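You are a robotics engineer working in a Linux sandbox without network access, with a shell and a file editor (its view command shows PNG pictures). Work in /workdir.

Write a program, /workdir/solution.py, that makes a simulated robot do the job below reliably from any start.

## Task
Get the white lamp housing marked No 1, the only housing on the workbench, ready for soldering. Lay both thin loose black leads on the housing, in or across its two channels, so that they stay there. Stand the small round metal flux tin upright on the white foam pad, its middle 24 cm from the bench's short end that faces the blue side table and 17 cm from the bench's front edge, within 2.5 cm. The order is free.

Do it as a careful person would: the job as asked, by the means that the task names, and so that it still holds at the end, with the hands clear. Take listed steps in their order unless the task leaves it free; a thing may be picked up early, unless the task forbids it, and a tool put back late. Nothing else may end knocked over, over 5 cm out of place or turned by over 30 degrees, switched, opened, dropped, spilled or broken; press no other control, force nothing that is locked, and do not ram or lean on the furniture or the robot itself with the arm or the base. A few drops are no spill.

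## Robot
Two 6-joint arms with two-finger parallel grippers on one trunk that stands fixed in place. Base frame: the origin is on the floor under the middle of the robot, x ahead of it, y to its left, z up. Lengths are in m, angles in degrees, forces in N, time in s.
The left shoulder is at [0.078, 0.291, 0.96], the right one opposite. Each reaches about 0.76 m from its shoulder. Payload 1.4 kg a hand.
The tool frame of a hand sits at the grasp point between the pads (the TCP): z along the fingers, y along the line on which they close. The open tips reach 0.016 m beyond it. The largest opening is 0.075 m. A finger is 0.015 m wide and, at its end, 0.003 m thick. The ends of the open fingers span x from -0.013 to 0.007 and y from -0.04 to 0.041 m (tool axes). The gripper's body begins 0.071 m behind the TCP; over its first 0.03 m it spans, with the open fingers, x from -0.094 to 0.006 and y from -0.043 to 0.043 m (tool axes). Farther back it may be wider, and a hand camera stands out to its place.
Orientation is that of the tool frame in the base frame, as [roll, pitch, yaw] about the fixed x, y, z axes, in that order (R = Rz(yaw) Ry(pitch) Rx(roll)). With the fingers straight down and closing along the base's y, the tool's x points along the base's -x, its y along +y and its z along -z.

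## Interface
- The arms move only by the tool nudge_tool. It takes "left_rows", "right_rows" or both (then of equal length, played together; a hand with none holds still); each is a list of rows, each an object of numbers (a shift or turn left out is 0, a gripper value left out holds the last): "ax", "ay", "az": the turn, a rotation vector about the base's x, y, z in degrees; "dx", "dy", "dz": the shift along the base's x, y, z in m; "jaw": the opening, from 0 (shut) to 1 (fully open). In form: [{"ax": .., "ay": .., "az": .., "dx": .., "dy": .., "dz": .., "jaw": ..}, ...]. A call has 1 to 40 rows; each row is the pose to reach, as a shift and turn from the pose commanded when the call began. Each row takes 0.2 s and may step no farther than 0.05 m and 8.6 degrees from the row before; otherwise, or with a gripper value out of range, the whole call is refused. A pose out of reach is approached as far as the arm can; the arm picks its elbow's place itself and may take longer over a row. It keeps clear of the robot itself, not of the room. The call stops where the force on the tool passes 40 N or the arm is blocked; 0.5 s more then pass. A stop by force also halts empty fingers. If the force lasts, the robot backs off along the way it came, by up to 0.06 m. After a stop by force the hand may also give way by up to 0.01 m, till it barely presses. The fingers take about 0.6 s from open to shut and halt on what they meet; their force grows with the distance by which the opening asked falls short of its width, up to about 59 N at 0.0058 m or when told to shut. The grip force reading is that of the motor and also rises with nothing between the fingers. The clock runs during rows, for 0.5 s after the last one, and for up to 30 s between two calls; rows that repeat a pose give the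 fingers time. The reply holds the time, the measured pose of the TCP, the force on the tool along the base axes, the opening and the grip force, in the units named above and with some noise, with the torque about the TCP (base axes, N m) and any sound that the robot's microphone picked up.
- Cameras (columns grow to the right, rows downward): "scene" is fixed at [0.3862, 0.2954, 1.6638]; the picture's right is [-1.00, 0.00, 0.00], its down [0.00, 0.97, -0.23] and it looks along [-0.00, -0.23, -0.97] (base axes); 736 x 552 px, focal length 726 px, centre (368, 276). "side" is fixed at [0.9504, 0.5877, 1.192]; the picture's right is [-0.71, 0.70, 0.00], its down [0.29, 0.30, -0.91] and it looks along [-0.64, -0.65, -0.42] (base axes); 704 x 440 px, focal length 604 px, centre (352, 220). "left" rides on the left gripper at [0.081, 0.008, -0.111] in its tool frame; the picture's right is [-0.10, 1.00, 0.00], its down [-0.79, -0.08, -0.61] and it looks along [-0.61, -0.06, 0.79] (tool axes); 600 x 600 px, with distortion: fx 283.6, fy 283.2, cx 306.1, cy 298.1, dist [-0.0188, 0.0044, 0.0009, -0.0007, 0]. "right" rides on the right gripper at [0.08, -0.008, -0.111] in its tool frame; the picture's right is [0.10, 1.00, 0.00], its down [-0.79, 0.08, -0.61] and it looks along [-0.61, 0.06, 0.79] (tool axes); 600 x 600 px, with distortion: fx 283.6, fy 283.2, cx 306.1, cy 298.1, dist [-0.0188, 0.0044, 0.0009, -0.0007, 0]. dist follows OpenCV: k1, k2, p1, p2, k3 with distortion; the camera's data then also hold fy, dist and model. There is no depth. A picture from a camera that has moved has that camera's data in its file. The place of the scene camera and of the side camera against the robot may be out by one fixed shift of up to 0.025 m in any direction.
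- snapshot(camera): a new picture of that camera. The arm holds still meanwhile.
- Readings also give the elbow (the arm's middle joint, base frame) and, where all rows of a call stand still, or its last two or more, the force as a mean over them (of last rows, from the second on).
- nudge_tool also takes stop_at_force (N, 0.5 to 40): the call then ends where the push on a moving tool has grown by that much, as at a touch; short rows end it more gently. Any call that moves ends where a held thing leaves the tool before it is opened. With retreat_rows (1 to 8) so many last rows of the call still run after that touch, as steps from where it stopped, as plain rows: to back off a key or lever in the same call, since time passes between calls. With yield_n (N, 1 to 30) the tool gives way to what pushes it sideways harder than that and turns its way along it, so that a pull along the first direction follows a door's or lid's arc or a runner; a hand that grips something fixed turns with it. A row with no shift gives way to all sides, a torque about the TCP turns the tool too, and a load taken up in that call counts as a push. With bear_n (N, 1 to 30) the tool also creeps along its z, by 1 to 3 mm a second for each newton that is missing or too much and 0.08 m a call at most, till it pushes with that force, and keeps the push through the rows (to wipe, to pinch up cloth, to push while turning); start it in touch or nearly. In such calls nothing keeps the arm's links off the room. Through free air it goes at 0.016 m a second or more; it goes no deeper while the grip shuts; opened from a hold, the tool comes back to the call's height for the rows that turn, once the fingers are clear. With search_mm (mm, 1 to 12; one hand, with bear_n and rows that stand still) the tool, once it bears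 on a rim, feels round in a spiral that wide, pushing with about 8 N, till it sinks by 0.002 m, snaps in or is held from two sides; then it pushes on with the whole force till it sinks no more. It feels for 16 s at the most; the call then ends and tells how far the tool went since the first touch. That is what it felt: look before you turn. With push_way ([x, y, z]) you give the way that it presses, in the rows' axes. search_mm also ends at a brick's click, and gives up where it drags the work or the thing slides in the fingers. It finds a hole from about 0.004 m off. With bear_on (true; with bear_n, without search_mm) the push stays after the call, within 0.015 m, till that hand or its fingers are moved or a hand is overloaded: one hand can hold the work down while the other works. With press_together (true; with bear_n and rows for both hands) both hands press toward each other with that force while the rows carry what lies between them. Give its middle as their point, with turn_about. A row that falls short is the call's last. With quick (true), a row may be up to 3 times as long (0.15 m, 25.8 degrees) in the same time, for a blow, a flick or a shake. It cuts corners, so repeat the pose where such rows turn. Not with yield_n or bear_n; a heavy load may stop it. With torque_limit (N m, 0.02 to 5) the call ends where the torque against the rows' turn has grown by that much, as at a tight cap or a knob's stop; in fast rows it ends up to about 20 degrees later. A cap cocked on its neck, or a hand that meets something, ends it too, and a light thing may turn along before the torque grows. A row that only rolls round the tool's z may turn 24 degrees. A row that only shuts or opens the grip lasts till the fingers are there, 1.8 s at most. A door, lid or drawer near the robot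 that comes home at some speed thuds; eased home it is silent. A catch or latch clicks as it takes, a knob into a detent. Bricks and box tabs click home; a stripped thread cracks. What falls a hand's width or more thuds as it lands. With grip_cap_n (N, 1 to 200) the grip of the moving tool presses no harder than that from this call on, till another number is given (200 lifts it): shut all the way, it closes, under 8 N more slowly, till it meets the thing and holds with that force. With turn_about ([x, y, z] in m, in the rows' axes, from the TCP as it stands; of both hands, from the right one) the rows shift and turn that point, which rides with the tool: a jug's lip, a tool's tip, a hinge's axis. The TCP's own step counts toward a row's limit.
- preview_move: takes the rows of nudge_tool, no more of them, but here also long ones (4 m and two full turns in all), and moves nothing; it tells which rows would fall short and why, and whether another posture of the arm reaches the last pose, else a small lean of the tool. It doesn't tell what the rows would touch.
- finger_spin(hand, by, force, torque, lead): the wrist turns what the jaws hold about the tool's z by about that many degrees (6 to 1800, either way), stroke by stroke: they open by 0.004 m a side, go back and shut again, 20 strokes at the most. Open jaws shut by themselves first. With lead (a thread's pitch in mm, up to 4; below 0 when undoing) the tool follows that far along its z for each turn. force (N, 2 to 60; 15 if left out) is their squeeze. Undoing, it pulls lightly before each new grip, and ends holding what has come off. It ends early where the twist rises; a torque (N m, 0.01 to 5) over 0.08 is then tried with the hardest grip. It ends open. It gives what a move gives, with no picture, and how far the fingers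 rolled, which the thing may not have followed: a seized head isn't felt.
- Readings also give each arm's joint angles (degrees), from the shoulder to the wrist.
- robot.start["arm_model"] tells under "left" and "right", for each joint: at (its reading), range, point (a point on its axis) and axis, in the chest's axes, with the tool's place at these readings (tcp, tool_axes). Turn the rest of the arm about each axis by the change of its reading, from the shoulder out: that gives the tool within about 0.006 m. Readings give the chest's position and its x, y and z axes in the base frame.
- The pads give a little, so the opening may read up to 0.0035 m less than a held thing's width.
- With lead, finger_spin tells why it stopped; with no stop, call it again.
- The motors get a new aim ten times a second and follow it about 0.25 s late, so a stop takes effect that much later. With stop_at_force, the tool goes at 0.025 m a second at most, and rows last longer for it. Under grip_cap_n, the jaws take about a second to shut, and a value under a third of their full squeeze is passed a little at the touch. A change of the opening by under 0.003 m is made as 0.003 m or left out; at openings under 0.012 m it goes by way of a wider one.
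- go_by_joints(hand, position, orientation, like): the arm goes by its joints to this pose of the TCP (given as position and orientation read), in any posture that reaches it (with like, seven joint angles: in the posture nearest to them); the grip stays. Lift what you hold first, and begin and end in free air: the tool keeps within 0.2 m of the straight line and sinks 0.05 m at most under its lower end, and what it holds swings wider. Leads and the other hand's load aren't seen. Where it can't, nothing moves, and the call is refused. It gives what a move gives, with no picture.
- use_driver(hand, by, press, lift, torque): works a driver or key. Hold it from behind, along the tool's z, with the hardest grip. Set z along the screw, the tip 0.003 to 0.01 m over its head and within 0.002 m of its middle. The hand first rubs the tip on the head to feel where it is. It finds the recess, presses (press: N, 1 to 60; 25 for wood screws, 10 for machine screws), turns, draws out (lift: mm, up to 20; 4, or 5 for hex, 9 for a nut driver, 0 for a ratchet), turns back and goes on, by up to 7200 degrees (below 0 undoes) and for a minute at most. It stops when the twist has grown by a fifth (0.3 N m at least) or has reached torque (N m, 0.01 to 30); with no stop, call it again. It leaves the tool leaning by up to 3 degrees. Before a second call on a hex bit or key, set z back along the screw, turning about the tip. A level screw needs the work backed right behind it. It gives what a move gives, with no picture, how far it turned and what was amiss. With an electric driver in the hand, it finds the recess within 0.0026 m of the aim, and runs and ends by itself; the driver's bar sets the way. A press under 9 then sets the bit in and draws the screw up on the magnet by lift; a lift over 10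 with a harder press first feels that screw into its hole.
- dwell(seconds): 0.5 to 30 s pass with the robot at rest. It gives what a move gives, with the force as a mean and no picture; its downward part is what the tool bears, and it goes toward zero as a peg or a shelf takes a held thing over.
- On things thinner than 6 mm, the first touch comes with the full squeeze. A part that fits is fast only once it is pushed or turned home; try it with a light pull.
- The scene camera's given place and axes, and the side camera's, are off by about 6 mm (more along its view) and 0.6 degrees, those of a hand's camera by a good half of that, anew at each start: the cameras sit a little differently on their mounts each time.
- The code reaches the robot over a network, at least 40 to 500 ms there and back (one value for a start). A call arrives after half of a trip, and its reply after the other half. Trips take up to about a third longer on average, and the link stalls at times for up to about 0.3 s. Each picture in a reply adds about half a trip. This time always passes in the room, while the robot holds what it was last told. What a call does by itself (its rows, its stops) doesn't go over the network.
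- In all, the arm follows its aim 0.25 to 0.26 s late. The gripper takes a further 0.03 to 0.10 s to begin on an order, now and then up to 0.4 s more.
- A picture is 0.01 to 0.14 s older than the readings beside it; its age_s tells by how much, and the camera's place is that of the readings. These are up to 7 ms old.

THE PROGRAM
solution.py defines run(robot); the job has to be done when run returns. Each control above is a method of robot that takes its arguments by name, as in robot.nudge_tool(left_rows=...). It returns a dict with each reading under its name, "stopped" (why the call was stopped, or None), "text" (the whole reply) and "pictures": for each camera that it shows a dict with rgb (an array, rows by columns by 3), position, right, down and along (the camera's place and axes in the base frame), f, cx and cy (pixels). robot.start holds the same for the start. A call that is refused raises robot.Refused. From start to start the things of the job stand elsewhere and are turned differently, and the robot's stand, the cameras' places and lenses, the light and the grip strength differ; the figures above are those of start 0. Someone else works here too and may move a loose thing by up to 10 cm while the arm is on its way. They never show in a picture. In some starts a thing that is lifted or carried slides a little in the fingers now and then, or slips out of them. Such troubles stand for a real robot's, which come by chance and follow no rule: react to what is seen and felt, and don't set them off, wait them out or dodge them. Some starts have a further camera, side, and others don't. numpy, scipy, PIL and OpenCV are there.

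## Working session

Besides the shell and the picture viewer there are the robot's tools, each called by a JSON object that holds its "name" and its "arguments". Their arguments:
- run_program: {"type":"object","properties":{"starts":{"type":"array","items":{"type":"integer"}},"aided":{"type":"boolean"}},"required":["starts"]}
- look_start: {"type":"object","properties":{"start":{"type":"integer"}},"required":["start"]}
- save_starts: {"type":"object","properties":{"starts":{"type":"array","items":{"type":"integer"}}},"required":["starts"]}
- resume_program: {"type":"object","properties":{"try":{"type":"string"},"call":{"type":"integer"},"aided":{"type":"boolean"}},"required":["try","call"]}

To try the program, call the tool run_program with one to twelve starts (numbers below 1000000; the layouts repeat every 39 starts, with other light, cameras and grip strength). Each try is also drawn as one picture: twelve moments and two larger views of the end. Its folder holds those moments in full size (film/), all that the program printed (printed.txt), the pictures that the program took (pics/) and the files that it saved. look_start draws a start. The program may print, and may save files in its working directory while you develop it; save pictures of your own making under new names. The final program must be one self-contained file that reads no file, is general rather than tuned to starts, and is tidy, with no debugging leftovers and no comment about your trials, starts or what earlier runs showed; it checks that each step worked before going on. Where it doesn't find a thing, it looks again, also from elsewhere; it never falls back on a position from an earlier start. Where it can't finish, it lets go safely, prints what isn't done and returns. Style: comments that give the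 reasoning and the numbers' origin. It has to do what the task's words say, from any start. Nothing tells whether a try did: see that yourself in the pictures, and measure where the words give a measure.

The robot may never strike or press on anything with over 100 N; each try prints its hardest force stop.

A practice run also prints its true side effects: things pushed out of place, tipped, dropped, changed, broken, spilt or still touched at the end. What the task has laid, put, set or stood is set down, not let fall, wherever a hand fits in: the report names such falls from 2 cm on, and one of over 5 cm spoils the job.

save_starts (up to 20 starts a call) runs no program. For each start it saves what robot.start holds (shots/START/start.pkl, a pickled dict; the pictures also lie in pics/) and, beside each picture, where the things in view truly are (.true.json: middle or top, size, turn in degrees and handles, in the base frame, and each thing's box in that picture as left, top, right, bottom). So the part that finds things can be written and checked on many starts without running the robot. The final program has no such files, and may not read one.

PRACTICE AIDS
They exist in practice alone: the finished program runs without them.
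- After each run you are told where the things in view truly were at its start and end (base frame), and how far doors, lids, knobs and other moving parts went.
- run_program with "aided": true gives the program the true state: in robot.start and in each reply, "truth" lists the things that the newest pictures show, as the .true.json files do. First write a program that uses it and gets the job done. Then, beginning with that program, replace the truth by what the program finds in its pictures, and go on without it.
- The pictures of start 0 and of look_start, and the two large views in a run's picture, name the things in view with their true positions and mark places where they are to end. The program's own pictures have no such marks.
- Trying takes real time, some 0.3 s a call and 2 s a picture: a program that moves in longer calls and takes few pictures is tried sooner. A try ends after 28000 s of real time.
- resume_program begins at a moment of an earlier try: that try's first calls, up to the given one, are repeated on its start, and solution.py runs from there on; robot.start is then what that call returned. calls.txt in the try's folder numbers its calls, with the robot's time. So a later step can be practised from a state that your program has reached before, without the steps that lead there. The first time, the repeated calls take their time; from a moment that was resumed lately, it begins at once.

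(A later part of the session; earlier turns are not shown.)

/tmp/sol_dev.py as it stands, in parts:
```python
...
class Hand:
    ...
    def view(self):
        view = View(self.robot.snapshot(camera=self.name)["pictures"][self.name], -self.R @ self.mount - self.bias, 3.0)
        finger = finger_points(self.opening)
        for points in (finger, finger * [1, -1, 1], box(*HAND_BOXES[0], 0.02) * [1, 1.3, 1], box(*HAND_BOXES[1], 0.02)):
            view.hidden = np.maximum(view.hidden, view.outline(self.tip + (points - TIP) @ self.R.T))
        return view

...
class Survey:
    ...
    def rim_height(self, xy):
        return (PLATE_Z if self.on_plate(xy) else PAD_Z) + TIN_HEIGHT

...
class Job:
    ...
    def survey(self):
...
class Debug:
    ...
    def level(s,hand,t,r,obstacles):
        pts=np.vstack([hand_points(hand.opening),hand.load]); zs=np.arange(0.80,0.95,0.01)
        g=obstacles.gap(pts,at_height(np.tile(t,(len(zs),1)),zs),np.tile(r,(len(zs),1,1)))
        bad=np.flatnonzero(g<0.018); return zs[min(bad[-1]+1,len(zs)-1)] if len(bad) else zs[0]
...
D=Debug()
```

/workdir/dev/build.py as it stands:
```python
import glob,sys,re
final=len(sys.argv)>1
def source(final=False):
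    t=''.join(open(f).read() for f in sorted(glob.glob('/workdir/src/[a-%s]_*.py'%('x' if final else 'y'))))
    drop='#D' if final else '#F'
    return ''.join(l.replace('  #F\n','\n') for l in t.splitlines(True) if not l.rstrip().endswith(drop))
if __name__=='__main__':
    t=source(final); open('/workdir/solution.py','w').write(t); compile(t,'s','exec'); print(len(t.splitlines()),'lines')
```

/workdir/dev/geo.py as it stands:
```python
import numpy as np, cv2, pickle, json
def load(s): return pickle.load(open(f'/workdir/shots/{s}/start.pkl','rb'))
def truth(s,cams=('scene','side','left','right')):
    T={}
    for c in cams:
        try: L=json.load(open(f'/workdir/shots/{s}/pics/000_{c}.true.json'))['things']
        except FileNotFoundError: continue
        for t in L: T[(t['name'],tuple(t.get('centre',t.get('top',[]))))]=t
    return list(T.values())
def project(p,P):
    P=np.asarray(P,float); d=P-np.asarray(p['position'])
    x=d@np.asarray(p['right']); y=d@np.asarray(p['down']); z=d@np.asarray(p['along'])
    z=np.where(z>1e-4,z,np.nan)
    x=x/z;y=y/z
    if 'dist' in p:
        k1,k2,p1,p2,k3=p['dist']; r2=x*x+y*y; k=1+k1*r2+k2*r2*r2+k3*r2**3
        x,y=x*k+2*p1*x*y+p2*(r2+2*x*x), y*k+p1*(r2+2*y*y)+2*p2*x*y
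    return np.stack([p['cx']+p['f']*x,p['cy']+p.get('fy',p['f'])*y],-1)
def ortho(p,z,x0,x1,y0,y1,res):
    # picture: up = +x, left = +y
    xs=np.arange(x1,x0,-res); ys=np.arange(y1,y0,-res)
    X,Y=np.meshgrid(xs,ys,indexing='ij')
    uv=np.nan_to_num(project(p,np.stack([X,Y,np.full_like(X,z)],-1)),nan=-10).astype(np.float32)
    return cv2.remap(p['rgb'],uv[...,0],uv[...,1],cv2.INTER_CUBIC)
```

View /workdir/view/a.png

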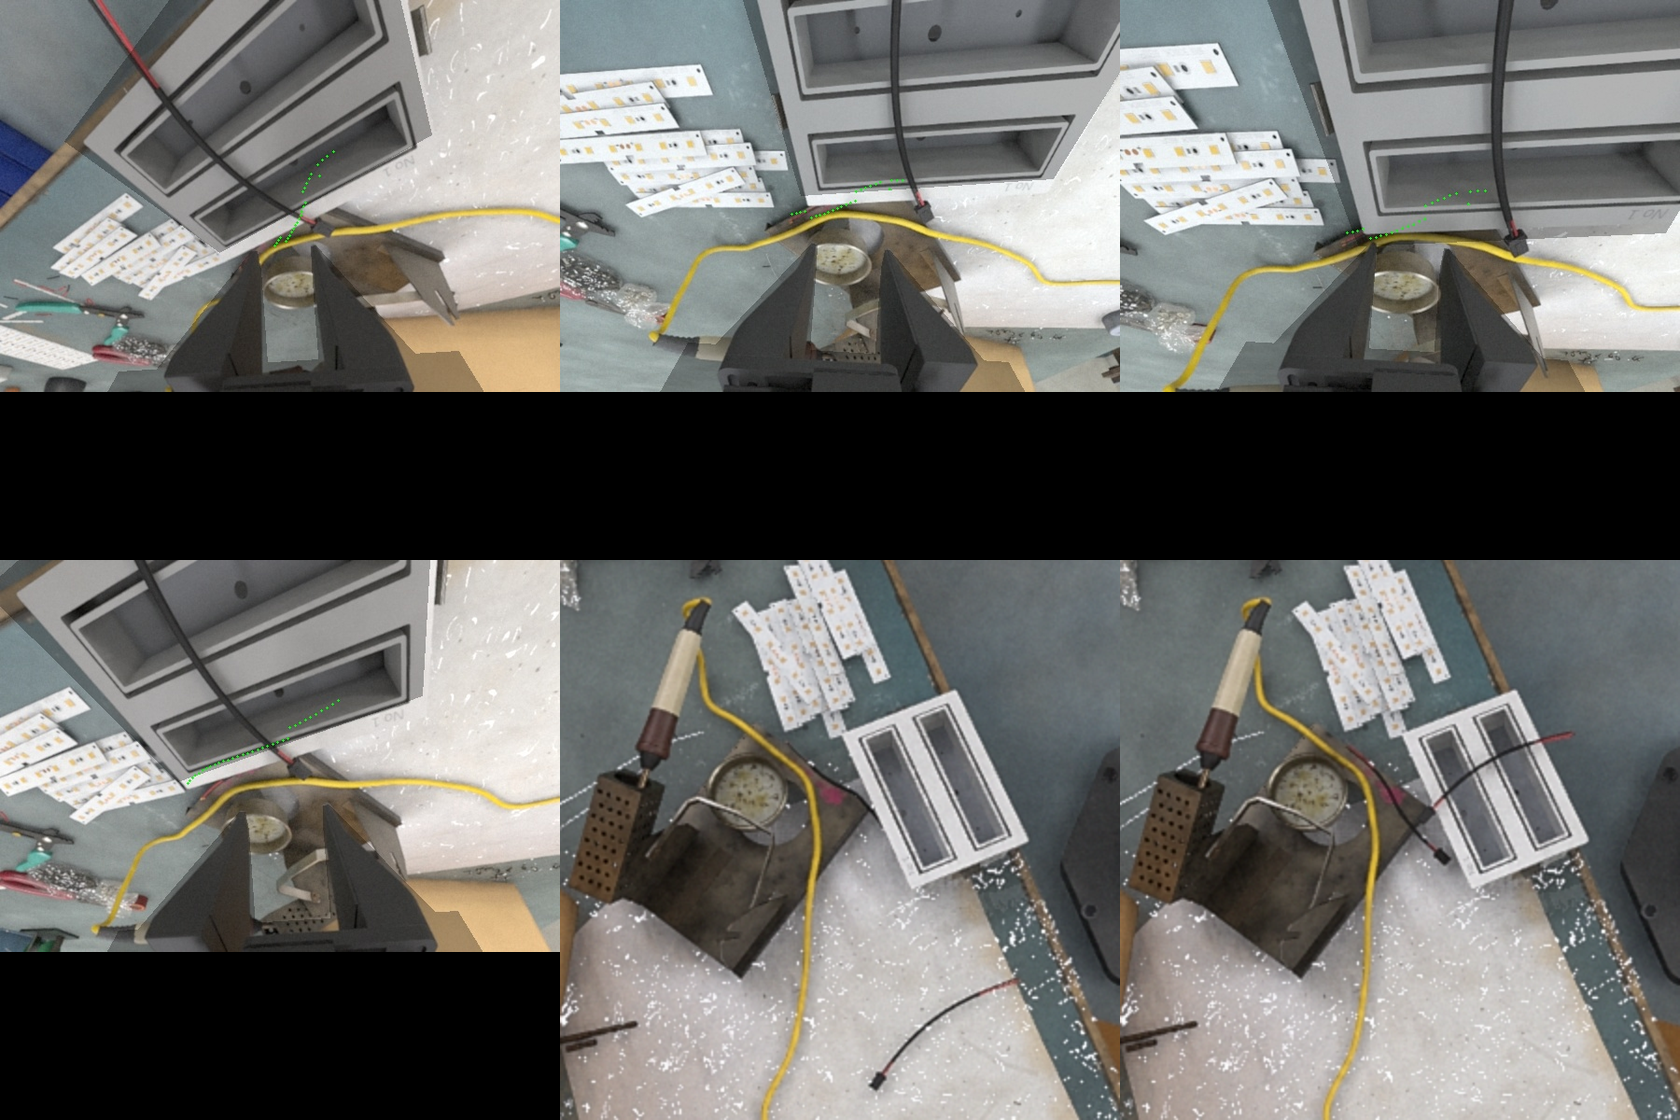

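```bash
cd /workdir/dev; cat replan.py; cat resurvey.py; cat lib.py
```

```text
# usage: replan.py RUN:k,k RUN:k ... : redo survey k of a run, plan the next lead and draw pinch and way out
from replay import *
ims=[]
for a in sys.argv[1:]:
    pat,ks=a.split(':')
    for d in sorted(glob.glob('/workdir/runs/'+pat)):
        run=d.split('/')[-1]
        L=open(d+'/log.txt').read().splitlines(); sh=vec([l for l in L if l.startswith('shift')][0])
        gs=[g for n,cam,g,h,l in shots(run) if cam=='scene'][2:]
        r=FakeRobot(); r.start=calls(run)[0][2]; job=S.Job(r)
        first=S.Survey(); first.read(S.View(gs[0](),sh))
        for k in map(int,ks.split(',')):
            v=S.View(gs[k](),sh); s=first
            if k: s=S.Survey(first.bench); s.read(v,first)
            job.seen=s; got=[]; S.Debug.__call__=lambda self,*a: got.append(a)
            t0=time.time()
            try: hand,line,tip,R,op,end=job.choose_lead()
            except S.Setback as e: print(run,k,e); continue
            cost=[g for g in got if g[0]=='lead plan'][0][1]
            hand.load=S.held_lead(R,end); way=S.way_out(hand,line,tip,R,s)
            print(run,k,f'{len(s.laid)}+{len(s.loose)}',[round(1000*(l[:,2].max()-.766)) for l in s.loose],hand.name,'cost %.1f'%cost,S.D.yl(R),'end %.0f'%(1000*np.linalg.norm(end)),'op %.0f'%(1000*op),'way',[(round(1000*np.linalg.norm(g[1])),int(g[2]),round(float(g[3]),1)) for g in got if g[0]=='  way out'],'%.0fs'%(time.time()-t0),flush=True)
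            im=cv2.resize(g8(v.rgb,0.7),None,fx=2,fy=2,interpolation=cv2.INTER_CUBIC); P=lambda p:tuple(np.int32(2*v.project(p)+0.5))
            for p in line[::3]: cv2.circle(im,P(p),1,(255,0,0),-1)
            cv2.line(im,P(tip-op/2*R[:,1]),P(tip+op/2*R[:,1]),(0,0,255),2); cv2.line(im,P(tip),P(tip-0.04*S.heading(S.bearing(-R[:,0]+R[:,2]))),(0,160,255),1)
            if way.any():
                cv2.arrowedLine(im,P(tip),P(tip+way),(0,160,0),1)
                for p in line[::3]: cv2.circle(im,P(p+way),1,(0,160,0),-1)
            c=np.int32(2*v.project((s.housing[:3]+2*tip)/3)); im=np.pad(im,((250,250),(250,250),(0,0)))
            cv2.putText(im,f'{run[9:]}:{k} {cost:.1f}',(c[0]+10,c[1]+25),0,0.7,(255,255,0),2)
            ims.append(Image.fromarray(im[c[1]:c[1]+500,c[0]:c[0]+500]))
if ims: mont(ims,min(4,len(ims)),'/workdir/view/a.png',w=400)
# usage: resurvey.py RUNGLOB [draw indices] : redo the surveys of recorded runs
from replay import *
ims=[]
for d in sorted(sum([glob.glob('/workdir/runs/'+g) for g in sys.argv[1].split(',')],[])):
    run=d.split('/')[-1]
    L=open(d+'/log.txt').read().splitlines(); sh=vec([l for l in L if l.startswith('shift')][0])
    gs=[g for n,cam,g,h,l in shots(run) if cam=='scene'][2:]
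    first=None; bench=None; out=[]
    for k,g in enumerate(gs):
        v=S.View(g(),sh); s=S.Survey(bench); t0=time.time(); s.read(v,first); first=first or s; bench=s.bench
        out.append(f'{len(s.laid)}+{len(s.loose)}'+''.join('(%.0f,z%.0f)'%(1000*np.linalg.norm(l[-1]-l[0]),1000*(l[:,2].max()-.766)) for l in s.loose)+('' if s.tin is not None else ' NOTIN'))
        if len(sys.argv)>2 and (sys.argv[2]=='all' or str(k) in sys.argv[2].split(',')):
            im=cv2.resize(g8(v.rgb,0.7),None,fx=2,fy=2,interpolation=cv2.INTER_CUBIC)
            for ls,c in ((s.laid,(0,255,0)),(s.loose,(255,0,0))):
                for l in ls:
                    for p in v.project(l[::3]): cv2.circle(im,tuple(np.int32(2*p+0.5)),1,c,-1)
            c=np.int32(2*v.project(s.housing[:3]+[0.04,0.06,0])); im=np.pad(im,((250,250),(250,250),(0,0)))
            cv2.putText(im,f'{run[9:]}:{k}',(c[0]+10,c[1]+25),0,0.7,(255,255,0),2)
            ims.append(Image.fromarray(im[c[1]:c[1]+500,c[0]:c[0]+500]))
    print(run,*out,'%.1fs'%(time.time()-t0),flush=True)
if ims: mont(ims,min(4,len(ims)),'/workdir/view/a.png',w=400)
import glob,sys,types,pickle,json,time
import numpy as np, cv2
sys.path.insert(0,'/workdir/dev')
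from geo import load,truth
from mont import mont
from PIL import Image
np.set_printoptions(precision=3,suppress=True,linewidth=200)
from build import source
open('/tmp/sol_dev.py','w').write(source()); sys.path.insert(0,'/tmp')
import sol_dev as S
def pic(path):
    j=json.load(open(path[:-4]+'.json')); j['rgb']=np.array(Image.open(path).convert('RGB')); return j
def off(s):
    h=[t for t in truth(s%39 if s>39 else s) if t['name']=='lamp housing'][0]['centre']; return np.round(np.array(h[:2])-[.444,-.05],2)
def g8(x,g=0.8): return (255*np.clip(x/255.,0,1)**g).astype(np.uint8)
```

```bash
cd /workdir/dev; python3 replan.py 026_start224:2,3,4,10
```

```text
026_start224 2 1+1 [10] right cost 25.5 (-9, 17) end 70 op 39 way [(20, 255, 13.8)] 3s
026_start224 3 1+1 [10] right cost 24.1 (-10, 17) end 70 op 39 way [(20, 270, 13.5)] 3s
026_start224 4 1+1 [10] left cost 23.5 (-14, 17) end 46 op 44 way [(20, 0, inf)] 3s
026_start224 10 no hand can get at a lead
```

View /workdir/view/a.png

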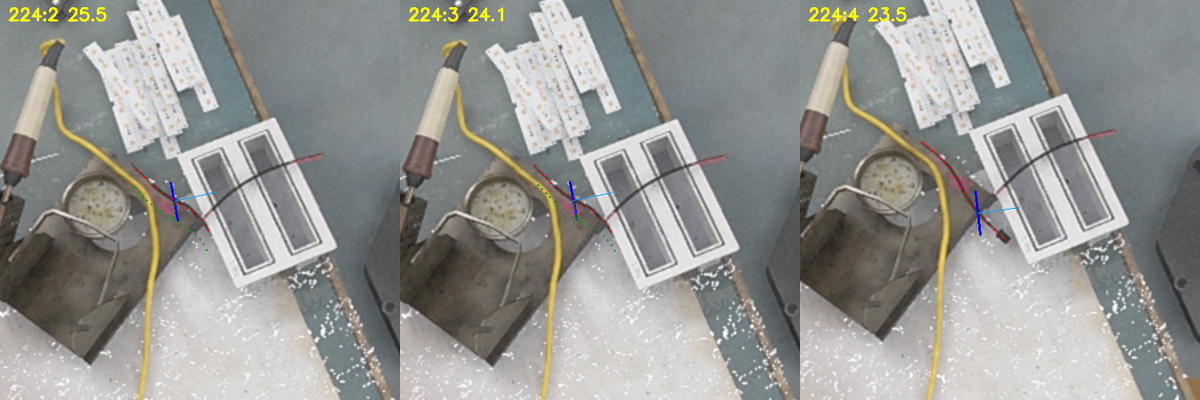

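```bash
cd /workdir; cp -r src src_v6; cat > src/a_base.py <<'E'
"""Get the lamp housing ready for soldering: lay both leads across its channels and stand the flux tin on the pad.

The work goes in rounds. With both arms parked, the scene camera surveys the bench; one thing is moved; the next
survey shows whether that worked and what is left. The leads go first, as they lie about the place where the tin is to
stand. A surprise (a thing that isn't where it was, an empty pinch, a slip, a stop by force) ends the round with the
hand withdrawn, and the next round starts from what is then seen.

The arms know their own pose only to some millimetres and degrees, and the force they read is mostly friction. So the
last centimetres to a thing are steered by the hand's camera, which is rigid with the fingers, and a touch is told by
the hand ceasing to sink.

Lengths are in m and angles in degrees, in the base frame unless said otherwise. A pose of a thing is a row of x, y, z,
yaw and two tilts. Only the sizes and heights of things are built in; their places always come from the pictures.
Limits on brightness and colour are natural logarithms against the white of the pad (-0.7 is half as bright), set
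between the look of a thing and the look of what surrounds it.
"""
import contextlib
import itertools

import cv2
import numpy as np
from scipy import ndimage
from scipy.spatial import cKDTree
from scipy.spatial.transform import Rotation

# The task's measures for the tin. Of its 25 mm tolerance, half is left for the error of the survey.
GOAL_FROM_END, GOAL_FROM_FRONT = 0.24, 0.17
GOAL_SLACK = 0.013

# Measured heights. The cameras give no depth, so a thing is placed where its rays meet its own level.
BENCH_Z = 0.760
PAD_Z = 0.762
PLATE_Z = 0.772  # top of the soldering stand's base plate
HOUSING_Z = 0.811  # top of the housing
LEAD_Z = PAD_Z + 0.004  # middle of a lead on the pad
LAID_Z = HOUSING_Z + 0.004  # middle of a lead on the housing

# Measured sizes; a rectangle is given by its half sides.
FLANGE = np.array([0.0709, 0.0491])  # the housing's top, which overhangs its body
GASKET = np.array([0.0618, 0.0154])  # the black frame round each channel
CHANNEL_OFFSET = 0.0226  # from the housing's centre line to a channel's
LEAD_LENGTH = 0.14  # the two are 0.135 and 0.15 long
TIN_RADIUS, TIN_HEIGHT, FLUX_DEPTH = 0.031, 0.023, 0.011
PLATE = np.array([0.087, 0.0605])
# What rises from the plate, as a radius and a chain of points in the plate's own x and y and the true height:
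# the wire bracket, its two cheeks, the iron's sleeve, the iron, and the cable that hangs from it.
STAND_RODS = [
    (0.004, [(0.051, -0.038, 0.83), (-0.003, -0.038, 0.83), (-0.012, -0.004, 0.83), (-0.014, 0.03, 0.83),
             (0.05, 0.05, 0.815)]),
    (0.006, [(0.011, 0.051, 0.772), (0.063, 0.052, 0.845), (0.085, 0.051, 0.772), (0.045, 0.051, 0.80)]),
    (0.006, [(0.008, -0.041, 0.772), (0.053, -0.041, 0.855), (0.085, -0.041, 0.772), (0.045, -0.041, 0.80)]),
    (0.024, [(0.031, -0.066, 0.862), (0.098, -0.050, 0.82)]),
    (0.013, [(0.013, -0.068, 0.86), (-0.009, -0.074, 0.863), (-0.097, -0.105, 0.876), (-0.125, -0.112, 0.879)]),
    (0.004, [(-0.125, -0.112, 0.875), (-0.097, -0.113, 0.80), (-0.087, -0.11, 0.77)])]

# Corners of the region that is searched: from just before the trunk to past the arms' reach, and to the left
# far enough to take in the bench's short end.
WORK_AREA = np.array([[0.25, -0.35], [0.90, 0.58]])


# ---------------------------------------------------------------------------------------------------------------------
# Geometry and pictures
# ---------------------------------------------------------------------------------------------------------------------

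UP = np.array([0.0, 0.0, 1.0])


def turn(axis, degrees):
    """Rotation matrices about one axis, for an angle or an array of angles."""
    vector = np.radians(degrees)[..., None] * np.asarray(axis, float)
    return Rotation.from_rotvec(vector.reshape(-1, 3)).as_matrix().reshape(vector.shape + (3,))


def rotvec(matrices):
    return Rotation.from_matrix(matrices).as_rotvec()


def heading(degrees):
    """Level unit vectors at these angles from x; bearing is the inverse."""
    angle = np.radians(degrees)
    return np.stack([np.cos(angle), np.sin(angle), 0 * angle], -1)


def bearing(vector):
    return np.degrees(np.arctan2(vector[..., 1], vector[..., 0]))


def at_height(xy, z):
    xy = np.asarray(xy, float)[..., :2]
    return np.concatenate([xy, np.broadcast_to(z, xy.shape[:-1])[..., None]], -1)


def polyline(corners, step=0.004):
    """Points at most step apart along a chain of corners."""
    corners = np.asarray(corners, float)
    return np.vstack([np.linspace(a, b, int(np.linalg.norm(b - a) / step) + 2)
                      for a, b in zip(corners, corners[1:])])


def box(low, high, step):
    """Points at most step apart on the faces of a box."""
    sides = [np.linspace(a, b, int((b - a) / step) + 2) for a, b in zip(low, high)]
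    points = np.stack(np.meshgrid(*sides), -1).reshape(-1, 3)
    return points[((points == low) | (points == high)).any(1)]


def placed(points, poses):
    """A model's points under each of many poses."""
    R = Rotation.from_euler("zxy", poses[:, 3:6], degrees=True).as_matrix()
    return poses[:, None, :3] + points @ R.transpose(0, 2, 1)


def within(pose, half, points, margin=0.0):
    """Which points lie over a rectangle with this pose and these half sides."""
    local = (points[..., :2] - pose[:2]) @ turn(UP, pose[3])[:2, :2]
    return (np.abs(local) < half + margin).all(-1)


def options(*ranges):
    """Every combination of the ranges' values, as one array for each range."""
    return np.array(list(itertools.product(*ranges)), float).T


def climb(score, start, spread, rounds=14, size=300):
    """Maximise score (rows of parameters -> values) by differential evolution; gives the best row and its value.

    Fits to thin edges have many local peaks, on which a search by gradient would stick.
    """
    rng = np.random.default_rng(0)
    spread = np.asarray(spread, float)
    best = start + spread * rng.normal(size=(4 * size, len(spread)))
    values = score(best)
    for k in range(rounds):
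        keep = np.argsort(-values)[:size // 10]
        best, values = best[keep], values[keep]
        a, b, c = best[rng.integers(len(best), size=(3, size))]
        trial = a + 0.6 * (b - c) + 0.3 * 0.8 ** k * spread * rng.normal(size=a.shape)
        best, values = np.vstack([best, trial]), np.r_[values, score(trial)]
    return best[values.argmax()], values.max()


class View:
    """One picture with the geometry of its camera.

    shift corrects the camera's stated place, wobble is by how many degrees its stated axes may be out, and hidden
    marks the pixels that don't show the bench.
    """

    def __init__(self, picture, shift=0.0, wobble=0.0):
        self.rgb, self.wobble = picture["rgb"].astype(np.float32), wobble
        self.position = np.array(picture["position"]) + shift
        self.axes = np.array([picture["right"], picture["down"], picture["along"]])
        self.focal = np.array([picture["f"], picture.get("fy", picture["f"])])
        self.centre = np.array([picture["cx"], picture["cy"]])
        self.dist = picture.get("dist", np.zeros(5))
        self.hidden = np.zeros(self.rgb.shape[:2], np.float32)

    def project(self, points):
        """The pixels of points, by OpenCV's lens model; what is beside or behind the camera falls outside."""
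        local = (points - self.position) @ self.axes.T
        depth = np.maximum(local[..., 2], 1e-3)
        x, y = np.clip(local[..., 0] / depth, -2, 2), np.clip(local[..., 1] / depth, -2, 2)
        k1, k2, p1, p2, k3 = self.dist
        r2 = x * x + y * y
        gain = 1 + r2 * (k1 + r2 * (k2 + r2 * k3))
        return self.centre + self.focal * np.stack([x * gain + 2 * p1 * x * y + p2 * (r2 + 2 * x * x),
                                                    y * gain + p1 * (r2 + 2 * y * y) + 2 * p2 * x * y], -1)

    def outline(self, points):
        """A mask of the picture's part that a convex body with these points covers."""
        return cv2.fillConvexPoly(np.zeros_like(self.hidden), cv2.convexHull(np.int32(self.project(points))), 1.0)

    def shade(self, blur=0.6):
        """Log brightness, in which contrasts don't depend on the light; the 10 keeps the grain in black down."""
        return np.log(cv2.GaussianBlur(self.rgb.mean(2), (0, 0), blur) + 10)


def raised(view, points, height):
    """Where the rays from the camera through the points pass the level height."""
    rays = points - view.position
    return view.position + rays * ((height - view.position[2]) / rays[..., 2])[..., None]


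def lookup(image, pixels, outside=0.0):
    """Bilinear samples of an image at an array of (column, row) pairs."""
    grid = pixels.reshape(-1, pixels.shape[-2], 2).astype(np.float32)
    values = cv2.remap(image, grid, None, cv2.INTER_LINEAR, borderValue=(outside,) * 4)
    return values.reshape(pixels.shape[:-1] + image.shape[2:])


class Chart:
    """A view redrawn from straight above on a level plane: rows along x, columns along y, pitch metres apart.

    Things on that plane have their true size and shape here, so the same search serves for every camera.
    """

    def __init__(self, view, z, area=WORK_AREA, pitch=0.001):
        self.low, self.pitch, self.z = np.asarray(area[0])[:2], pitch, z
        axes = [np.arange(area[0][k], area[1][k], pitch) for k in (0, 1)]
        self.xy = np.stack(np.meshgrid(*axes, indexing="ij"), -1)
        pixels = view.project(at_height(self.xy, z))
        self.rgb = lookup(view.rgb, pixels)
        self.seen = lookup(view.hidden, pixels, 1.0) < 0.01
        # The film on the bench glints in specks of a few mm, which matt is rid of; dark lines stay.
        self.matt = cv2.morphologyEx(self.rgb, cv2.MORPH_OPEN, self.disc(0.003))
        # The brightest 15 % are the pad or the housing, both white.
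        bright = self.matt[self.seen] if self.seen.any() else np.ones((1, 3))
        self.white = np.median(bright[bright[:, 1] >= np.percentile(bright[:, 1], 85)], axis=0)

    def disc(self, radius):
        return cv2.getStructuringElement(cv2.MORPH_ELLIPSE, (2 * round(radius / self.pitch) + 1,) * 2)

    def tone(self, image):
        """Log colour against the white of the pad, free of exposure and colour cast."""
        return np.log((image + 8) / (self.white + 8)).astype(np.float32)

    def at(self, image, points):
        """Samples of an image that has this chart's layout, at places on the bench."""
        return lookup(image.astype(np.float32), ((points[..., :2] - self.low) / self.pitch)[..., ::-1])
E
cat > src/b_see.py <<'E'


# ---------------------------------------------------------------------------------------------------------------------
# Finding the bench, the housing, and the soldering iron's stand and cable
# ---------------------------------------------------------------------------------------------------------------------

def find_bench(view):
    """The front corner at the short end, and the directions from it inward and along the front edge; or None."""
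    chart = Chart(view, BENCH_Z)
    tone = cv2.GaussianBlur(chart.tone(chart.matt), (0, 0), 1.0)
    brown = np.where(chart.seen & (tone[..., 1] < -0.35), tone[..., 0] - tone[..., 2], np.nan)
    middle = WORK_AREA.mean(0)
    depth, run = np.arange(-0.33, 0.0, 0.001), np.arange(-0.46, 0.46, 0.002)

    def strip(angle):
        """How much browner each place is than those 9 mm before and behind it, on a grid turned by angle."""
        grid = middle + depth[:, None, None] * heading(angle)[:2] + run[:, None] * heading(angle + 90)[:2]
        band = chart.at(brown, grid)
        ridge = band - np.maximum(np.roll(band, 9, 0), np.roll(band, -9, 0))
        return np.clip(np.nan_to_num(ridge), 0, 0.25) / 0.25, grid

    # The front edge has a wooden lip, 9 mm wide: the longest straight brown strip in the nearer half of the area.
    angle = max(np.arange(-15.0, 15.1, 1.0), key=lambda a: strip(a)[0].sum(1).max())
    angle = max(angle + np.arange(-0.75, 0.8, 0.25), key=lambda a: strip(a)[0].sum(1).max())
    ridge, grid = strip(angle)
    row = ndimage.gaussian_filter1d(ridge.sum(1), 2).argmax()
    if ridge[row].sum() * 0.002 < 0.10:
        return None

    # The blue table is on the robot's left, so the short end is sought to the left of the pad, within 14 cm of the lip.
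    inward, along = heading(angle)[:2], heading(angle + 90)[:2]
    band = grid[row] + np.arange(0.008, 0.14, 0.002)[:, None, None] * inward
    colour = chart.at(tone, band)
    plain = chart.at(chart.seen, band) > 0.99
    pad = ndimage.binary_opening(plain & (colour[..., 1] > -0.3), np.ones((15, 40)))
    if not pad.any():
        return None
    pad = ndimage.binary_dilation(pad, iterations=3)
    plain &= ~pad
    glint = chart.at(cv2.blur(np.float32(chart.tone(chart.rgb)[..., 1] - tone[..., 1] > 0.3), (2, 2)), band)

    def step(values, width):
        """What each place along the edge has just before it, less what it has just after."""
        kernel = np.r_[np.ones(width), 0, -np.ones(width)] / width
        return ndimage.correlate1d(values, kernel, axis=min(1, values.ndim - 1))

    # Bench and floor may be much alike in colour, so three cues of up to 1 each are added: the colour changes, the
    # glints cease, the lip ends. One clear cue, or two weak ones, will do.
    usable = ndimage.minimum_filter1d(plain, 7, axis=1)
    count = usable.sum(0) + 10
    change = np.linalg.norm(step(np.stack([colour[..., 1], 4 * (colour[..., 0] - colour[..., 1]),
                                           4 * (colour[..., 2] - colour[..., 1])], -1), 3), axis=-1)
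    cues = np.array([(np.minimum(change / 0.3, 1) * usable).sum(0) / count,
                     np.clip(step((glint * plain).sum(0) / (plain.sum(0) + 10), 8) / 0.1, 0, 1),
                     np.clip(step(ridge[row - 2:row + 3].max(0), 12) / 0.7, 0, 1)])
    pad_end = np.flatnonzero(pad.any(0))[-1]
    total = cues.sum(0) * (run > run[pad_end] - 0.01) * (usable.sum(0) > 8)
    column = total.argmax()
    D('  bench', cues[:, column], ridge[row].sum() * 0.002, angle, np.where(np.abs(run-run[column])>0.015,total,0).max())  #D
    if total[column] < 0.8:
        return None
    return grid[row, column] - 0.0045 * inward, inward, -along  # the edge is half a lip before the lip's middle


def on_bench(bench, points, margin):
    """Which points lie at least margin inside the front edge and the short end."""
    corner, inward, along = bench
    return ((points[..., :2] - corner) @ inward > margin) & ((points[..., :2] - corner) @ along > margin)


def housing_pattern(a, b):
    """Log brightness of the housing's top at a along it and b across: 0 white, -1 a channel, nan beside it."""
    local = np.abs(np.stack([a, np.abs(b) - CHANNEL_OFFSET], -1))
    value = np.where((local < GASKET + 0.001).all(-1), -1.0, 0.0)
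    return np.where((np.abs(a) < FLANGE[0]) & (np.abs(b) < FLANGE[1]), value, np.nan)


def find_housing(view, area=WORK_AREA, expected=None):
    """The pose of the housing's top, with the yaw of its long side; or None.

    As its size is known, the fit gives its distance too, and in a hand's view the camera's error of tilt.
    """
    # A first guess from matching the pattern of two dark channels in a white top, at every turn.
    chart = Chart(view, HOUSING_Z, area, 0.002)
    tone = np.clip(chart.tone(chart.rgb)[..., 1], -0.8, -0.2) + 0.5
    tone = np.where(chart.seen, tone, 0).astype(np.float32)
    u, v = np.meshgrid(*[np.arange(-44, 45) * chart.pitch] * 2, indexing="ij")  # out to the top's corners
    best = (-1.0,)
    for yaw in range(0, 180, 5):
        c, s = heading(yaw)[:2]
        pattern = housing_pattern(u * c + v * s, v * c - u * s)
        kernel = np.nan_to_num(pattern - np.nanmean(pattern))
        match = cv2.filter2D(tone, -1, kernel / np.abs(kernel).sum(), borderType=cv2.BORDER_CONSTANT)
        best = max(best, (match.max(), yaw, match.argmax()))
    guesses = [np.r_[chart.xy.reshape(-1, 2)[best[2]], HOUSING_Z, best[1], 0, 0], expected]

    def frame(half, grow, offsets=(CHANNEL_OFFSET, -CHANNEL_OFFSET)):
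        """Points on the sides of rectangles grown by grow, one at each offset from the centre line."""
        t, one = np.linspace(-0.8, 0.8, 9), np.ones(9)
        side = np.vstack([np.c_[t * half[0], one * (half[1] + grow)], np.c_[one * (half[0] + grow), t * half[1]]])
        return at_height(np.vstack([sign * side + [0, offset] for offset in offsets for sign in (1, -1)]), 0.0)

    def fit(pairs, blur, start, spread):
        """The pose that puts the first points of the pairs on lighter pixels than the second."""
        light, dark = (np.vstack(points) for points in zip(*pairs))
        shade = view.shade(blur)

        def score(poses):
            a, b = (lookup(shade, view.project(placed(points, poses))) for points in (light, dark))
            return np.tanh(2 * (a - b)).mean(1)  # capped, so that a lead or finger in the way weighs little

        return climb(score, start, spread, size=200)

    # Broad edges draw the guess in: top against channel, top against bench. The gasket then fixes it to the
    # millimetre: white outside it, a white rim 2 mm inside it, and the dark channel within that.
    broad = [(frame(GASKET, 0.004), frame(GASKET, -0.006)), (frame(FLANGE, -0.002, [0]), frame(FLANGE, 0.002, [0]))]
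    fine = [(frame(GASKET, 0.003), frame(GASKET, 0)), (frame(GASKET, -0.0022), frame(GASKET, 0)),
            (frame(GASKET, -0.0022), frame(GASKET, -0.005))]
    spread = np.array([0.004, 0.004, 0.012, 2.0, view.wobble, view.wobble])
    rough = [fit(broad, 2.0, guess, spread)[0] for guess in guesses if guess is not None]
    pose, value = max((fit(broad + fine, 0.6, pose, spread * [0.4, 0.4, 0.7, 0.5, 0.5, 0.5]) for pose in rough),
                      key=lambda found: found[1])
    D('  housing', pose, best[0], value)  #D
    return pose if value > 0.3 else None  # chance gives about 0, a perfect fit 1


def sight_housing(view, surveyed):
    """The housing's pose as another camera sees it; None if it is gone, or turned by twice what a hand is out."""
    pose = find_housing(view, [surveyed[:2] - 0.16, surveyed[:2] + 0.16], surveyed)
    return None if pose is None or abs((pose[3] - surveyed[3] + 90) % 180 - 90) > 12 else pose


def find_stand(view, bench):
    """The soldering stand's pose, from its dark, warm-coloured plate and the iron's cream handle; or None."""
    chart = Chart(view, PLATE_Z, pitch=0.002)
    tone = chart.tone(cv2.GaussianBlur(view.rgb, (0, 0), 1.0))
    warm = tone[..., 0] - tone[..., 2]
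    dark = np.float32((warm > 0.0) & (tone[..., 1] < -0.8) | (tone[..., 1] < -1.4)) * (1 - view.hidden)
    cream = np.float32((warm > 0.1) & (warm < 0.55) & (tone[..., 1] > -0.6))
    # Dark inside the plate's edge and not outside it; the iron's sleeve and handle tell which way round it is.
    corners = np.array([[1, 1], [1, -1], [-1, -1], [-1, 1], [1, 1]])
    parts = [(1.0, dark, at_height(polyline(corners * (PLATE - 0.005), 0.01), PLATE_Z)),
             (-1.0, dark, at_height(polyline(corners * (PLATE + 0.006), 0.01), PLATE_Z)),
             (0.4, dark, polyline(STAND_RODS[3][1])),
             (0.4, cream, polyline([(-0.04, -0.085, 0.868), (-0.09, -0.102, 0.875)]))]
    # The search begins at the darkest 10 cm square that is well on the bench and within 8 cm of something white.
    mass = cv2.blur(lookup(dark, view.project(at_height(chart.xy, PLATE_Z))), (50, 50))
    near_white = cv2.dilate(np.float32(chart.tone(chart.matt)[..., 1] > -0.3), chart.disc(0.08))
    mass *= on_bench(bench, chart.xy, 0.08) * near_white

    def score(rows):
        poses = np.c_[rows[:, :2], 0 * rows[:, 2], rows[:, 2], 0 * rows[:, :2]]
        return sum(weight * lookup(image, view.project(placed(points, poses))).mean(1)
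                   for weight, image, points in parts)

    middle = chart.xy.reshape(-1, 2)[mass.argmax()]
    pose, value = max((climb(score, np.r_[middle, yaw], [0.025, 0.025, 25], size=150) for yaw in range(0, 360, 60)),
                      key=lambda found: found[1])
    D('  stand', pose, value)  #D
    return np.r_[pose[:2], 0, pose[2], 0, 0] if value > 1.0 else None  # more than a plate without an iron can score


def find_cable(view):
    """Points of the iron's cable: what is yellow and less than 16 mm wide."""
    chart = Chart(view, LEAD_Z, pitch=0.002)
    tone = chart.tone(chart.rgb)
    yellow = (tone[..., 1] - tone[..., 2] > 0.55) & (tone[..., 0] - tone[..., 1] < 0.3) & (tone[..., 1] > -0.7)
    broad = cv2.dilate(cv2.erode(np.uint8(yellow), chart.disc(0.008)), chart.disc(0.014))
    return at_height(chart.xy[yellow & chart.seen & (broad == 0)], LEAD_Z)
E
cat > src/c_leads.py <<'E'


# ---------------------------------------------------------------------------------------------------------------------
# Finding the leads: each is a plug, a stiff black sleeve about 4 mm thick, and a few cm of thin red wire
# ---------------------------------------------------------------------------------------------------------------------

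def dark_lines(chart, darkness=0.55):
    """How much each place looks like a thin black line on a lighter ground, from 0 to 1.

    The green channel shows the red wire as dark too. Closing with a 14 mm disc wipes out sleeve and plug and leaves
    the ground; lines on a ground as dark as the stand's plate can't be told from its stains.
    """
    green = cv2.GaussianBlur(chart.tone(chart.matt)[..., 1], (0, 0), 0.7)
    ground = cv2.morphologyEx(green, cv2.MORPH_CLOSE, chart.disc(0.007))
    ridge = np.clip((ground - green - 0.15) / 0.45, 0, 1) * np.clip((-darkness - green) / 0.3, 0, 1)
    return ridge * (ground > -1.15) * ndimage.binary_erosion(chart.seen, iterations=3)


def new_lines(chart, before):
    """How much each place looks like a thin line that an earlier chart doesn't have, from 0 to 1."""
    darker = cv2.GaussianBlur((before.tone(before.matt) - chart.tone(chart.matt))[..., 1], (0, 0), 0.7).clip(0)
    return np.clip((darker - cv2.morphologyEx(darker, cv2.MORPH_OPEN, chart.disc(0.007)) - 0.1) / 0.3, 0, 1)


def trace(chart, ridge, middle, yaw, bend):
    """Follow a dark line from a rough arc to both of its ends; gives its points, 2 mm apart, or None.

    The best path each way is found by dynamic programming. A step earns the ridge's value less 0.3, so the path
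    bridges the gap where the cable crosses but not the pad beyond the end; a step aside costs 0.25 more.
    """
    run, aside = np.arange(-0.13, 0.131, 0.002), np.arange(-0.04, 0.0401, 0.001)
    arc = middle + run[:, None] * heading(yaw)[:2] + (bend * run ** 2 / 2)[:, None] * heading(yaw + 90)[:2]
    grid = arc[:, None] + aside[:, None] * heading(yaw + 90)[:2]
    gain = chart.at(ridge, grid) - 0.3
    centre = len(run) // 2
    halves = []
    for part in (gain[centre:], gain[centre::-1]):
        total, choices = np.zeros(len(aside)), []
        for row in part[::-1]:
            ways = np.stack([np.zeros_like(total), np.roll(total, 1) - 0.25, total, np.roll(total, -1) - 0.25])
            choices.append(ways.argmax(0))  # end here, or go on to one side, straight or to the other
            total = row + ways.max(0)
        halves.append((total, choices[::-1]))
    first = np.argmax(halves[0][0] + halves[1][0] - 100 * (np.abs(aside) > 0.005))
    cells = []
    for sign, (_, choices) in zip((1, -1), halves):
        column = first
        for k, choice in enumerate(choices):
            cells.append((centre + sign * k, column))
            if choice[column] == 0:
                break
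            column = (column + choice[column] - 2) % len(aside)
    rows, columns = np.array(sorted(set(cells))).T
    if len(rows) < 10:
        return None
    offset = np.polyval(np.polyfit(run[rows], aside[columns], 4), run[rows])
    return arc[rows] + offset[:, None] * heading(yaw + 90)[:2]


def find_leads(chart, ridge, faint, yaws=range(0, 180, 5), cover=0.8, shortest=0.075):
    """Centre lines of the leads, the clearest first: spotted on the map ridge, traced on the map faint.

    A lead is stiff, so 10 cm of it fit an arc of 17 cm radius or more; the share cover of that arc has to be dark.
    What is shorter than about half a lead, or a third longer than one, is something else.
    """
    D.ridge = chart, ridge.copy()  #D
    ridge, run, leads = ridge.copy(), np.linspace(-0.05, 0.05, 26), []
    for _ in range(4):
        broad, seeds = cv2.dilate(ridge, chart.disc(0.002)), chart.xy[::2, ::2][ridge[::2, ::2] > 0.5]
        if not len(seeds):
            break
        best = (0.0,)
        for yaw, bend in itertools.product(yaws, (-6, -3, 0, 3, 6)):
            shape = run[:, None] * heading(yaw)[:2] + (bend * run ** 2 / 2)[:, None] * heading(yaw + 90)[:2]
            share = chart.at(broad, seeds[:, None] + shape).mean(1)
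            best = max(best, (share.max(), share.argmax(), yaw, bend))
        D('  lead candidate', best[0], seeds[best[1]])  #D
        line = trace(chart, faint, seeds[best[1]], *best[2:]) if best[0] > cover else None
        if line is None:
            break
        D('    strength', 'length', np.linalg.norm(line[-1] - line[0]))  #D
        if shortest < np.linalg.norm(line[-1] - line[0]) < 0.19:
            leads.append(at_height(line, chart.z))
        # This line is dimmed rather than wiped out: it can't be found again, but one that crosses it still can.
        near = np.zeros(ridge.shape, np.uint8)
        cv2.polylines(near, [np.int32((line - chart.low)[:, ::-1] / chart.pitch)], False, 1, 9)
        ridge[near > 0] = ridge[near > 0].clip(max=0.4)
    return leads


def bare_wire(view, line):
    """For each point of a lead, from 0 to 1, how much it shows the thin red wire rather than sleeve or plug."""
    colour = np.log(lookup(cv2.GaussianBlur(view.rgb, (0, 0), 0.8), view.project(line)[None])[0] + 8)
    red = ndimage.uniform_filter1d(1.4 * colour[:, 0] - colour[:, 1], 5)  # redder, and as it is thin also lighter
    return np.clip((red - np.percentile(red, 30) - 0.05) / 0.2, 0, 1)


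def track_lead(view, line, about, aside, lengthwise):
    """How far a lead lies from its expected line, judged mostly near its point about; None if it isn't there.

    aside and lengthwise bound the search. Hidden parts count neither for nor against a place, and of equal matches
    the nearest wins. A quarter of the line has to be in view, and over half of that dark.
    """
    weight = 0.3 + np.exp(-(np.linalg.norm(line - about, axis=1) / 0.03) ** 2)
    line = raised(view, line, about[2])
    chart = Chart(view, about[2], [about - 0.16, about + 0.16])
    ridge, seen = dark_lines(chart, 0.4), ndimage.binary_erosion(chart.seen, iterations=5)
    along, across = heading(bearing(line[-1] - line[0]) + np.array([0.0, 90.0]))
    a, b, twist = options(np.linspace(-lengthwise, lengthwise, 13), np.linspace(-aside, aside, 61), range(-10, 11, 2))
    shifts = a[:, None] * along + b[:, None] * across
    lines = about + shifts[:, None] + (line - about) @ turn(UP, twist).transpose(0, 2, 1)
    match = chart.at(np.where(seen, cv2.GaussianBlur(ridge, (0, 0), 1.5), 0.4), lines) @ weight / weight.sum()
    best = (match - 50 * (shifts ** 2).sum(1)).argmax()
    visible = weight * chart.at(seen, lines[best][None])[0] / weight.sum()
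    found = chart.at(cv2.dilate(ridge, chart.disc(0.005)), lines[best][None])[0]
    D('  track', a[best], b[best], twist[best], 'seen', visible.sum(), 'cover', found @ visible / (visible.sum() + 1e-9))  #D
    D.line = lines[best]  #D
    return shifts[best] if visible.sum() > 0.25 and found @ visible > 0.55 * visible.sum() else None


def held_end(view, tip, toward):
    """The end of a held lead on the side of the hand's camera; None unless bare pad shows for 12 mm beyond it."""
    chart = Chart(view, tip[2], [tip - 0.16, tip + 0.16])
    ridge, run = dark_lines(chart, 0.4), np.linspace(0.008, 0.03, 12)[:, None]
    yaws = bearing(toward) + np.arange(-35, 36, 2.5)
    yaw = yaws[chart.at(ridge, tip + run * heading(yaws)[:, None]).mean(1).argmax()]
    line = trace(chart, ridge, (tip + 0.02 * heading(yaw))[:2], yaw, 0)
    if line is None:
        return None
    beyond = line[-1] + np.linspace(0.004, 0.012, 5)[:, None] * heading(bearing(line[-1] - line[-8]))[:2]
    clear = chart.at(chart.seen * (chart.tone(chart.matt)[..., 1] > -0.5), beyond[None])
    D.line = at_height(line, tip[2])  #D
    return at_height(line[-1], tip[2]) if clear.min() > 0.9 else None
E
cat > src/d_tin.py <<'E'


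# ---------------------------------------------------------------------------------------------------------------------
# Finding the tin; its pose is that of the middle of its rim
# ---------------------------------------------------------------------------------------------------------------------

def seen_from(view, pose):
    """The camera's place in the tin's own axes."""
    return Rotation.from_euler("xy", pose[4:], degrees=True).inv().apply(view.position - pose[:3])


def fit_tin(view, guess, spread, wary=False):
    """The tin's pose near a guess and how well it fits (up to 1), from the bright rim, the flux's edge and the foot.

    wary also asks for even brightness round each circle, which clutter lacks; it is for a search from afar.
    """
    radial, eye = heading(np.arange(0, 360, 6.0)), seen_from(view, guess)

    def flanks(radius, depth, width):
        """Points on a circle of the tin, and beside it as the camera sees it: inside and outside."""
        circle = radius * radial - depth * UP
        normal = np.cross(np.cross(UP, radial), eye - circle)
        normal *= width / np.linalg.norm(normal, axis=1, keepdims=True)
        return circle, circle - normal, circle + normal

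    # The flux's edge shows only through the opening, and the foot only on the camera's side.
    toward = eye / max(eye[2], 0.001)
    near = radial @ toward > 0.15 * np.linalg.norm(toward[:2]) + 0.05
    lip = flanks(TIN_RADIUS, 0.001, 0.0023)
    flux = flanks(TIN_RADIUS - 0.0033, FLUX_DEPTH, 0.0015)
    open_to_view = np.linalg.norm((flux[1] - flux[1][:, 2:] * toward)[:, :2], axis=1) < TIN_RADIUS - 0.003
    foot = flanks(TIN_RADIUS - 0.002, TIN_HEIGHT, 0.0015)
    groups = [*lip, flux[1][open_to_view], flux[2][open_to_view], foot[1][near], foot[2][near]]
    points, cuts = np.vstack(groups), np.cumsum([len(group) for group in groups])[:-1]
    shade = view.shade()

    def score(poses):
        values = lookup(shade, view.project(placed(points, poses)))
        top, inner, outer, paste, wall, side, ground = np.split(values, cuts, axis=1)
        terms = [np.maximum(top - inner, 0), np.abs(top - outer), paste - wall, 0.6 * np.abs(side - ground)]
        # Tilts over 5 degrees and heights 2 cm from the guess are more than a hand's reading is likely to be out.
        change = poses - guess
        unlikely = ((np.hypot(change[:, 4], change[:, 5]) - 5).clip(0) / 5) ** 2 + (change[:, 2] / 0.02) ** 2
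        rough = np.hstack([np.abs(np.diff(ring, axis=1)) for ring in (top, inner, wall)])
        return np.tanh(3 * np.hstack(terms)).mean(1) - wary * np.tanh(3 * rough).mean(1) - 0.04 * unlikely

    return climb(score, guess, spread, rounds=18)


def find_tin(view, area, rim_height, least=1.2):
    """The rim's middle: a pale, yellowish disc inside a darker ring that fits the tin's outline; or None.

    Only an upright tin shows its flux. rim_height gives the rim's level at a place. Colour and outline each score
    up to 1, so least asks for both.
    """
    chart = Chart(view, PAD_Z + TIN_HEIGHT, area, 0.002)
    tone = chart.tone(cv2.GaussianBlur(chart.matt, (0, 0), 0.7))
    yellow, light = tone[..., 1] - tone[..., 2], tone[..., 1]
    # Flux is less yellow than the cable and less red than cardboard.
    flux = np.clip((yellow + 0.03) / 0.15, 0, 1) * (yellow < 0.6) * (tone[..., 0] - light < 0.13) * (light > -1.05)
    flux = cv2.blur(np.float32(flux * chart.seen), (15, 15))
    pale, dark = cv2.blur(light, (4, 4)), cv2.erode(light, chart.disc(0.004))
    ring = [chart.at(pale, chart.xy + 0.018 * way) - chart.at(dark, chart.xy + TIN_RADIUS * way)
            for way in heading(np.arange(0, 360, 22.5))[:, :2]]
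    promise = np.mean(np.clip(ring, -0.1, 0.3) / 0.3, axis=0) * np.sqrt(np.maximum(flux, 0))
    found = []
    for _ in range(5):
        middle = chart.xy.reshape(-1, 2)[promise.argmax()]
        if promise.max() > 0.2:
            pose, value = fit_tin(view, np.r_[middle, rim_height(middle), 0, 0, 0], [0.004, 0.004, 0, 0, 0, 0])
            found.append((value + promise.max(), pose[:3]))
            D('  tin candidate', pose[:2], value, promise.max()) if value + promise.max() > 1.1 else 0  #D
        promise[np.linalg.norm(chart.xy - middle, axis=-1) < 0.03] = 0
    value, rim = max(found, key=lambda fit: fit[0], default=(0, None))
    return rim if value > least else None


def sight_tin(view, rim):
    """The tin's pose as a hand's camera sees it near the surveyed place, and how well it fits.

    The tin may stand with one side up on the cable or the plate's edge, so the fit also starts from six tilts.
    """
    places = [rim, find_tin(view, [rim[:2] - 0.09, rim[:2] + 0.09], lambda xy: rim[2], 0.0)]
    found = []
    for place, tilt in itertools.product(places, [np.zeros(3), *(15 * heading(np.arange(0, 360, 60.0)))]):
        if place is not None:
            guess = np.r_[place + 0.005 * UP * tilt.any(), 0, tilt[:2]]
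            found.append(fit_tin(view, guess, [0.008] * 3 + [0, 3, 3], wary=True))
    return fit_tin(view, max(found, key=lambda fit: fit[1])[0], [0.003] * 3 + [0, 2, 2])
E
```

```text
(no output)
```

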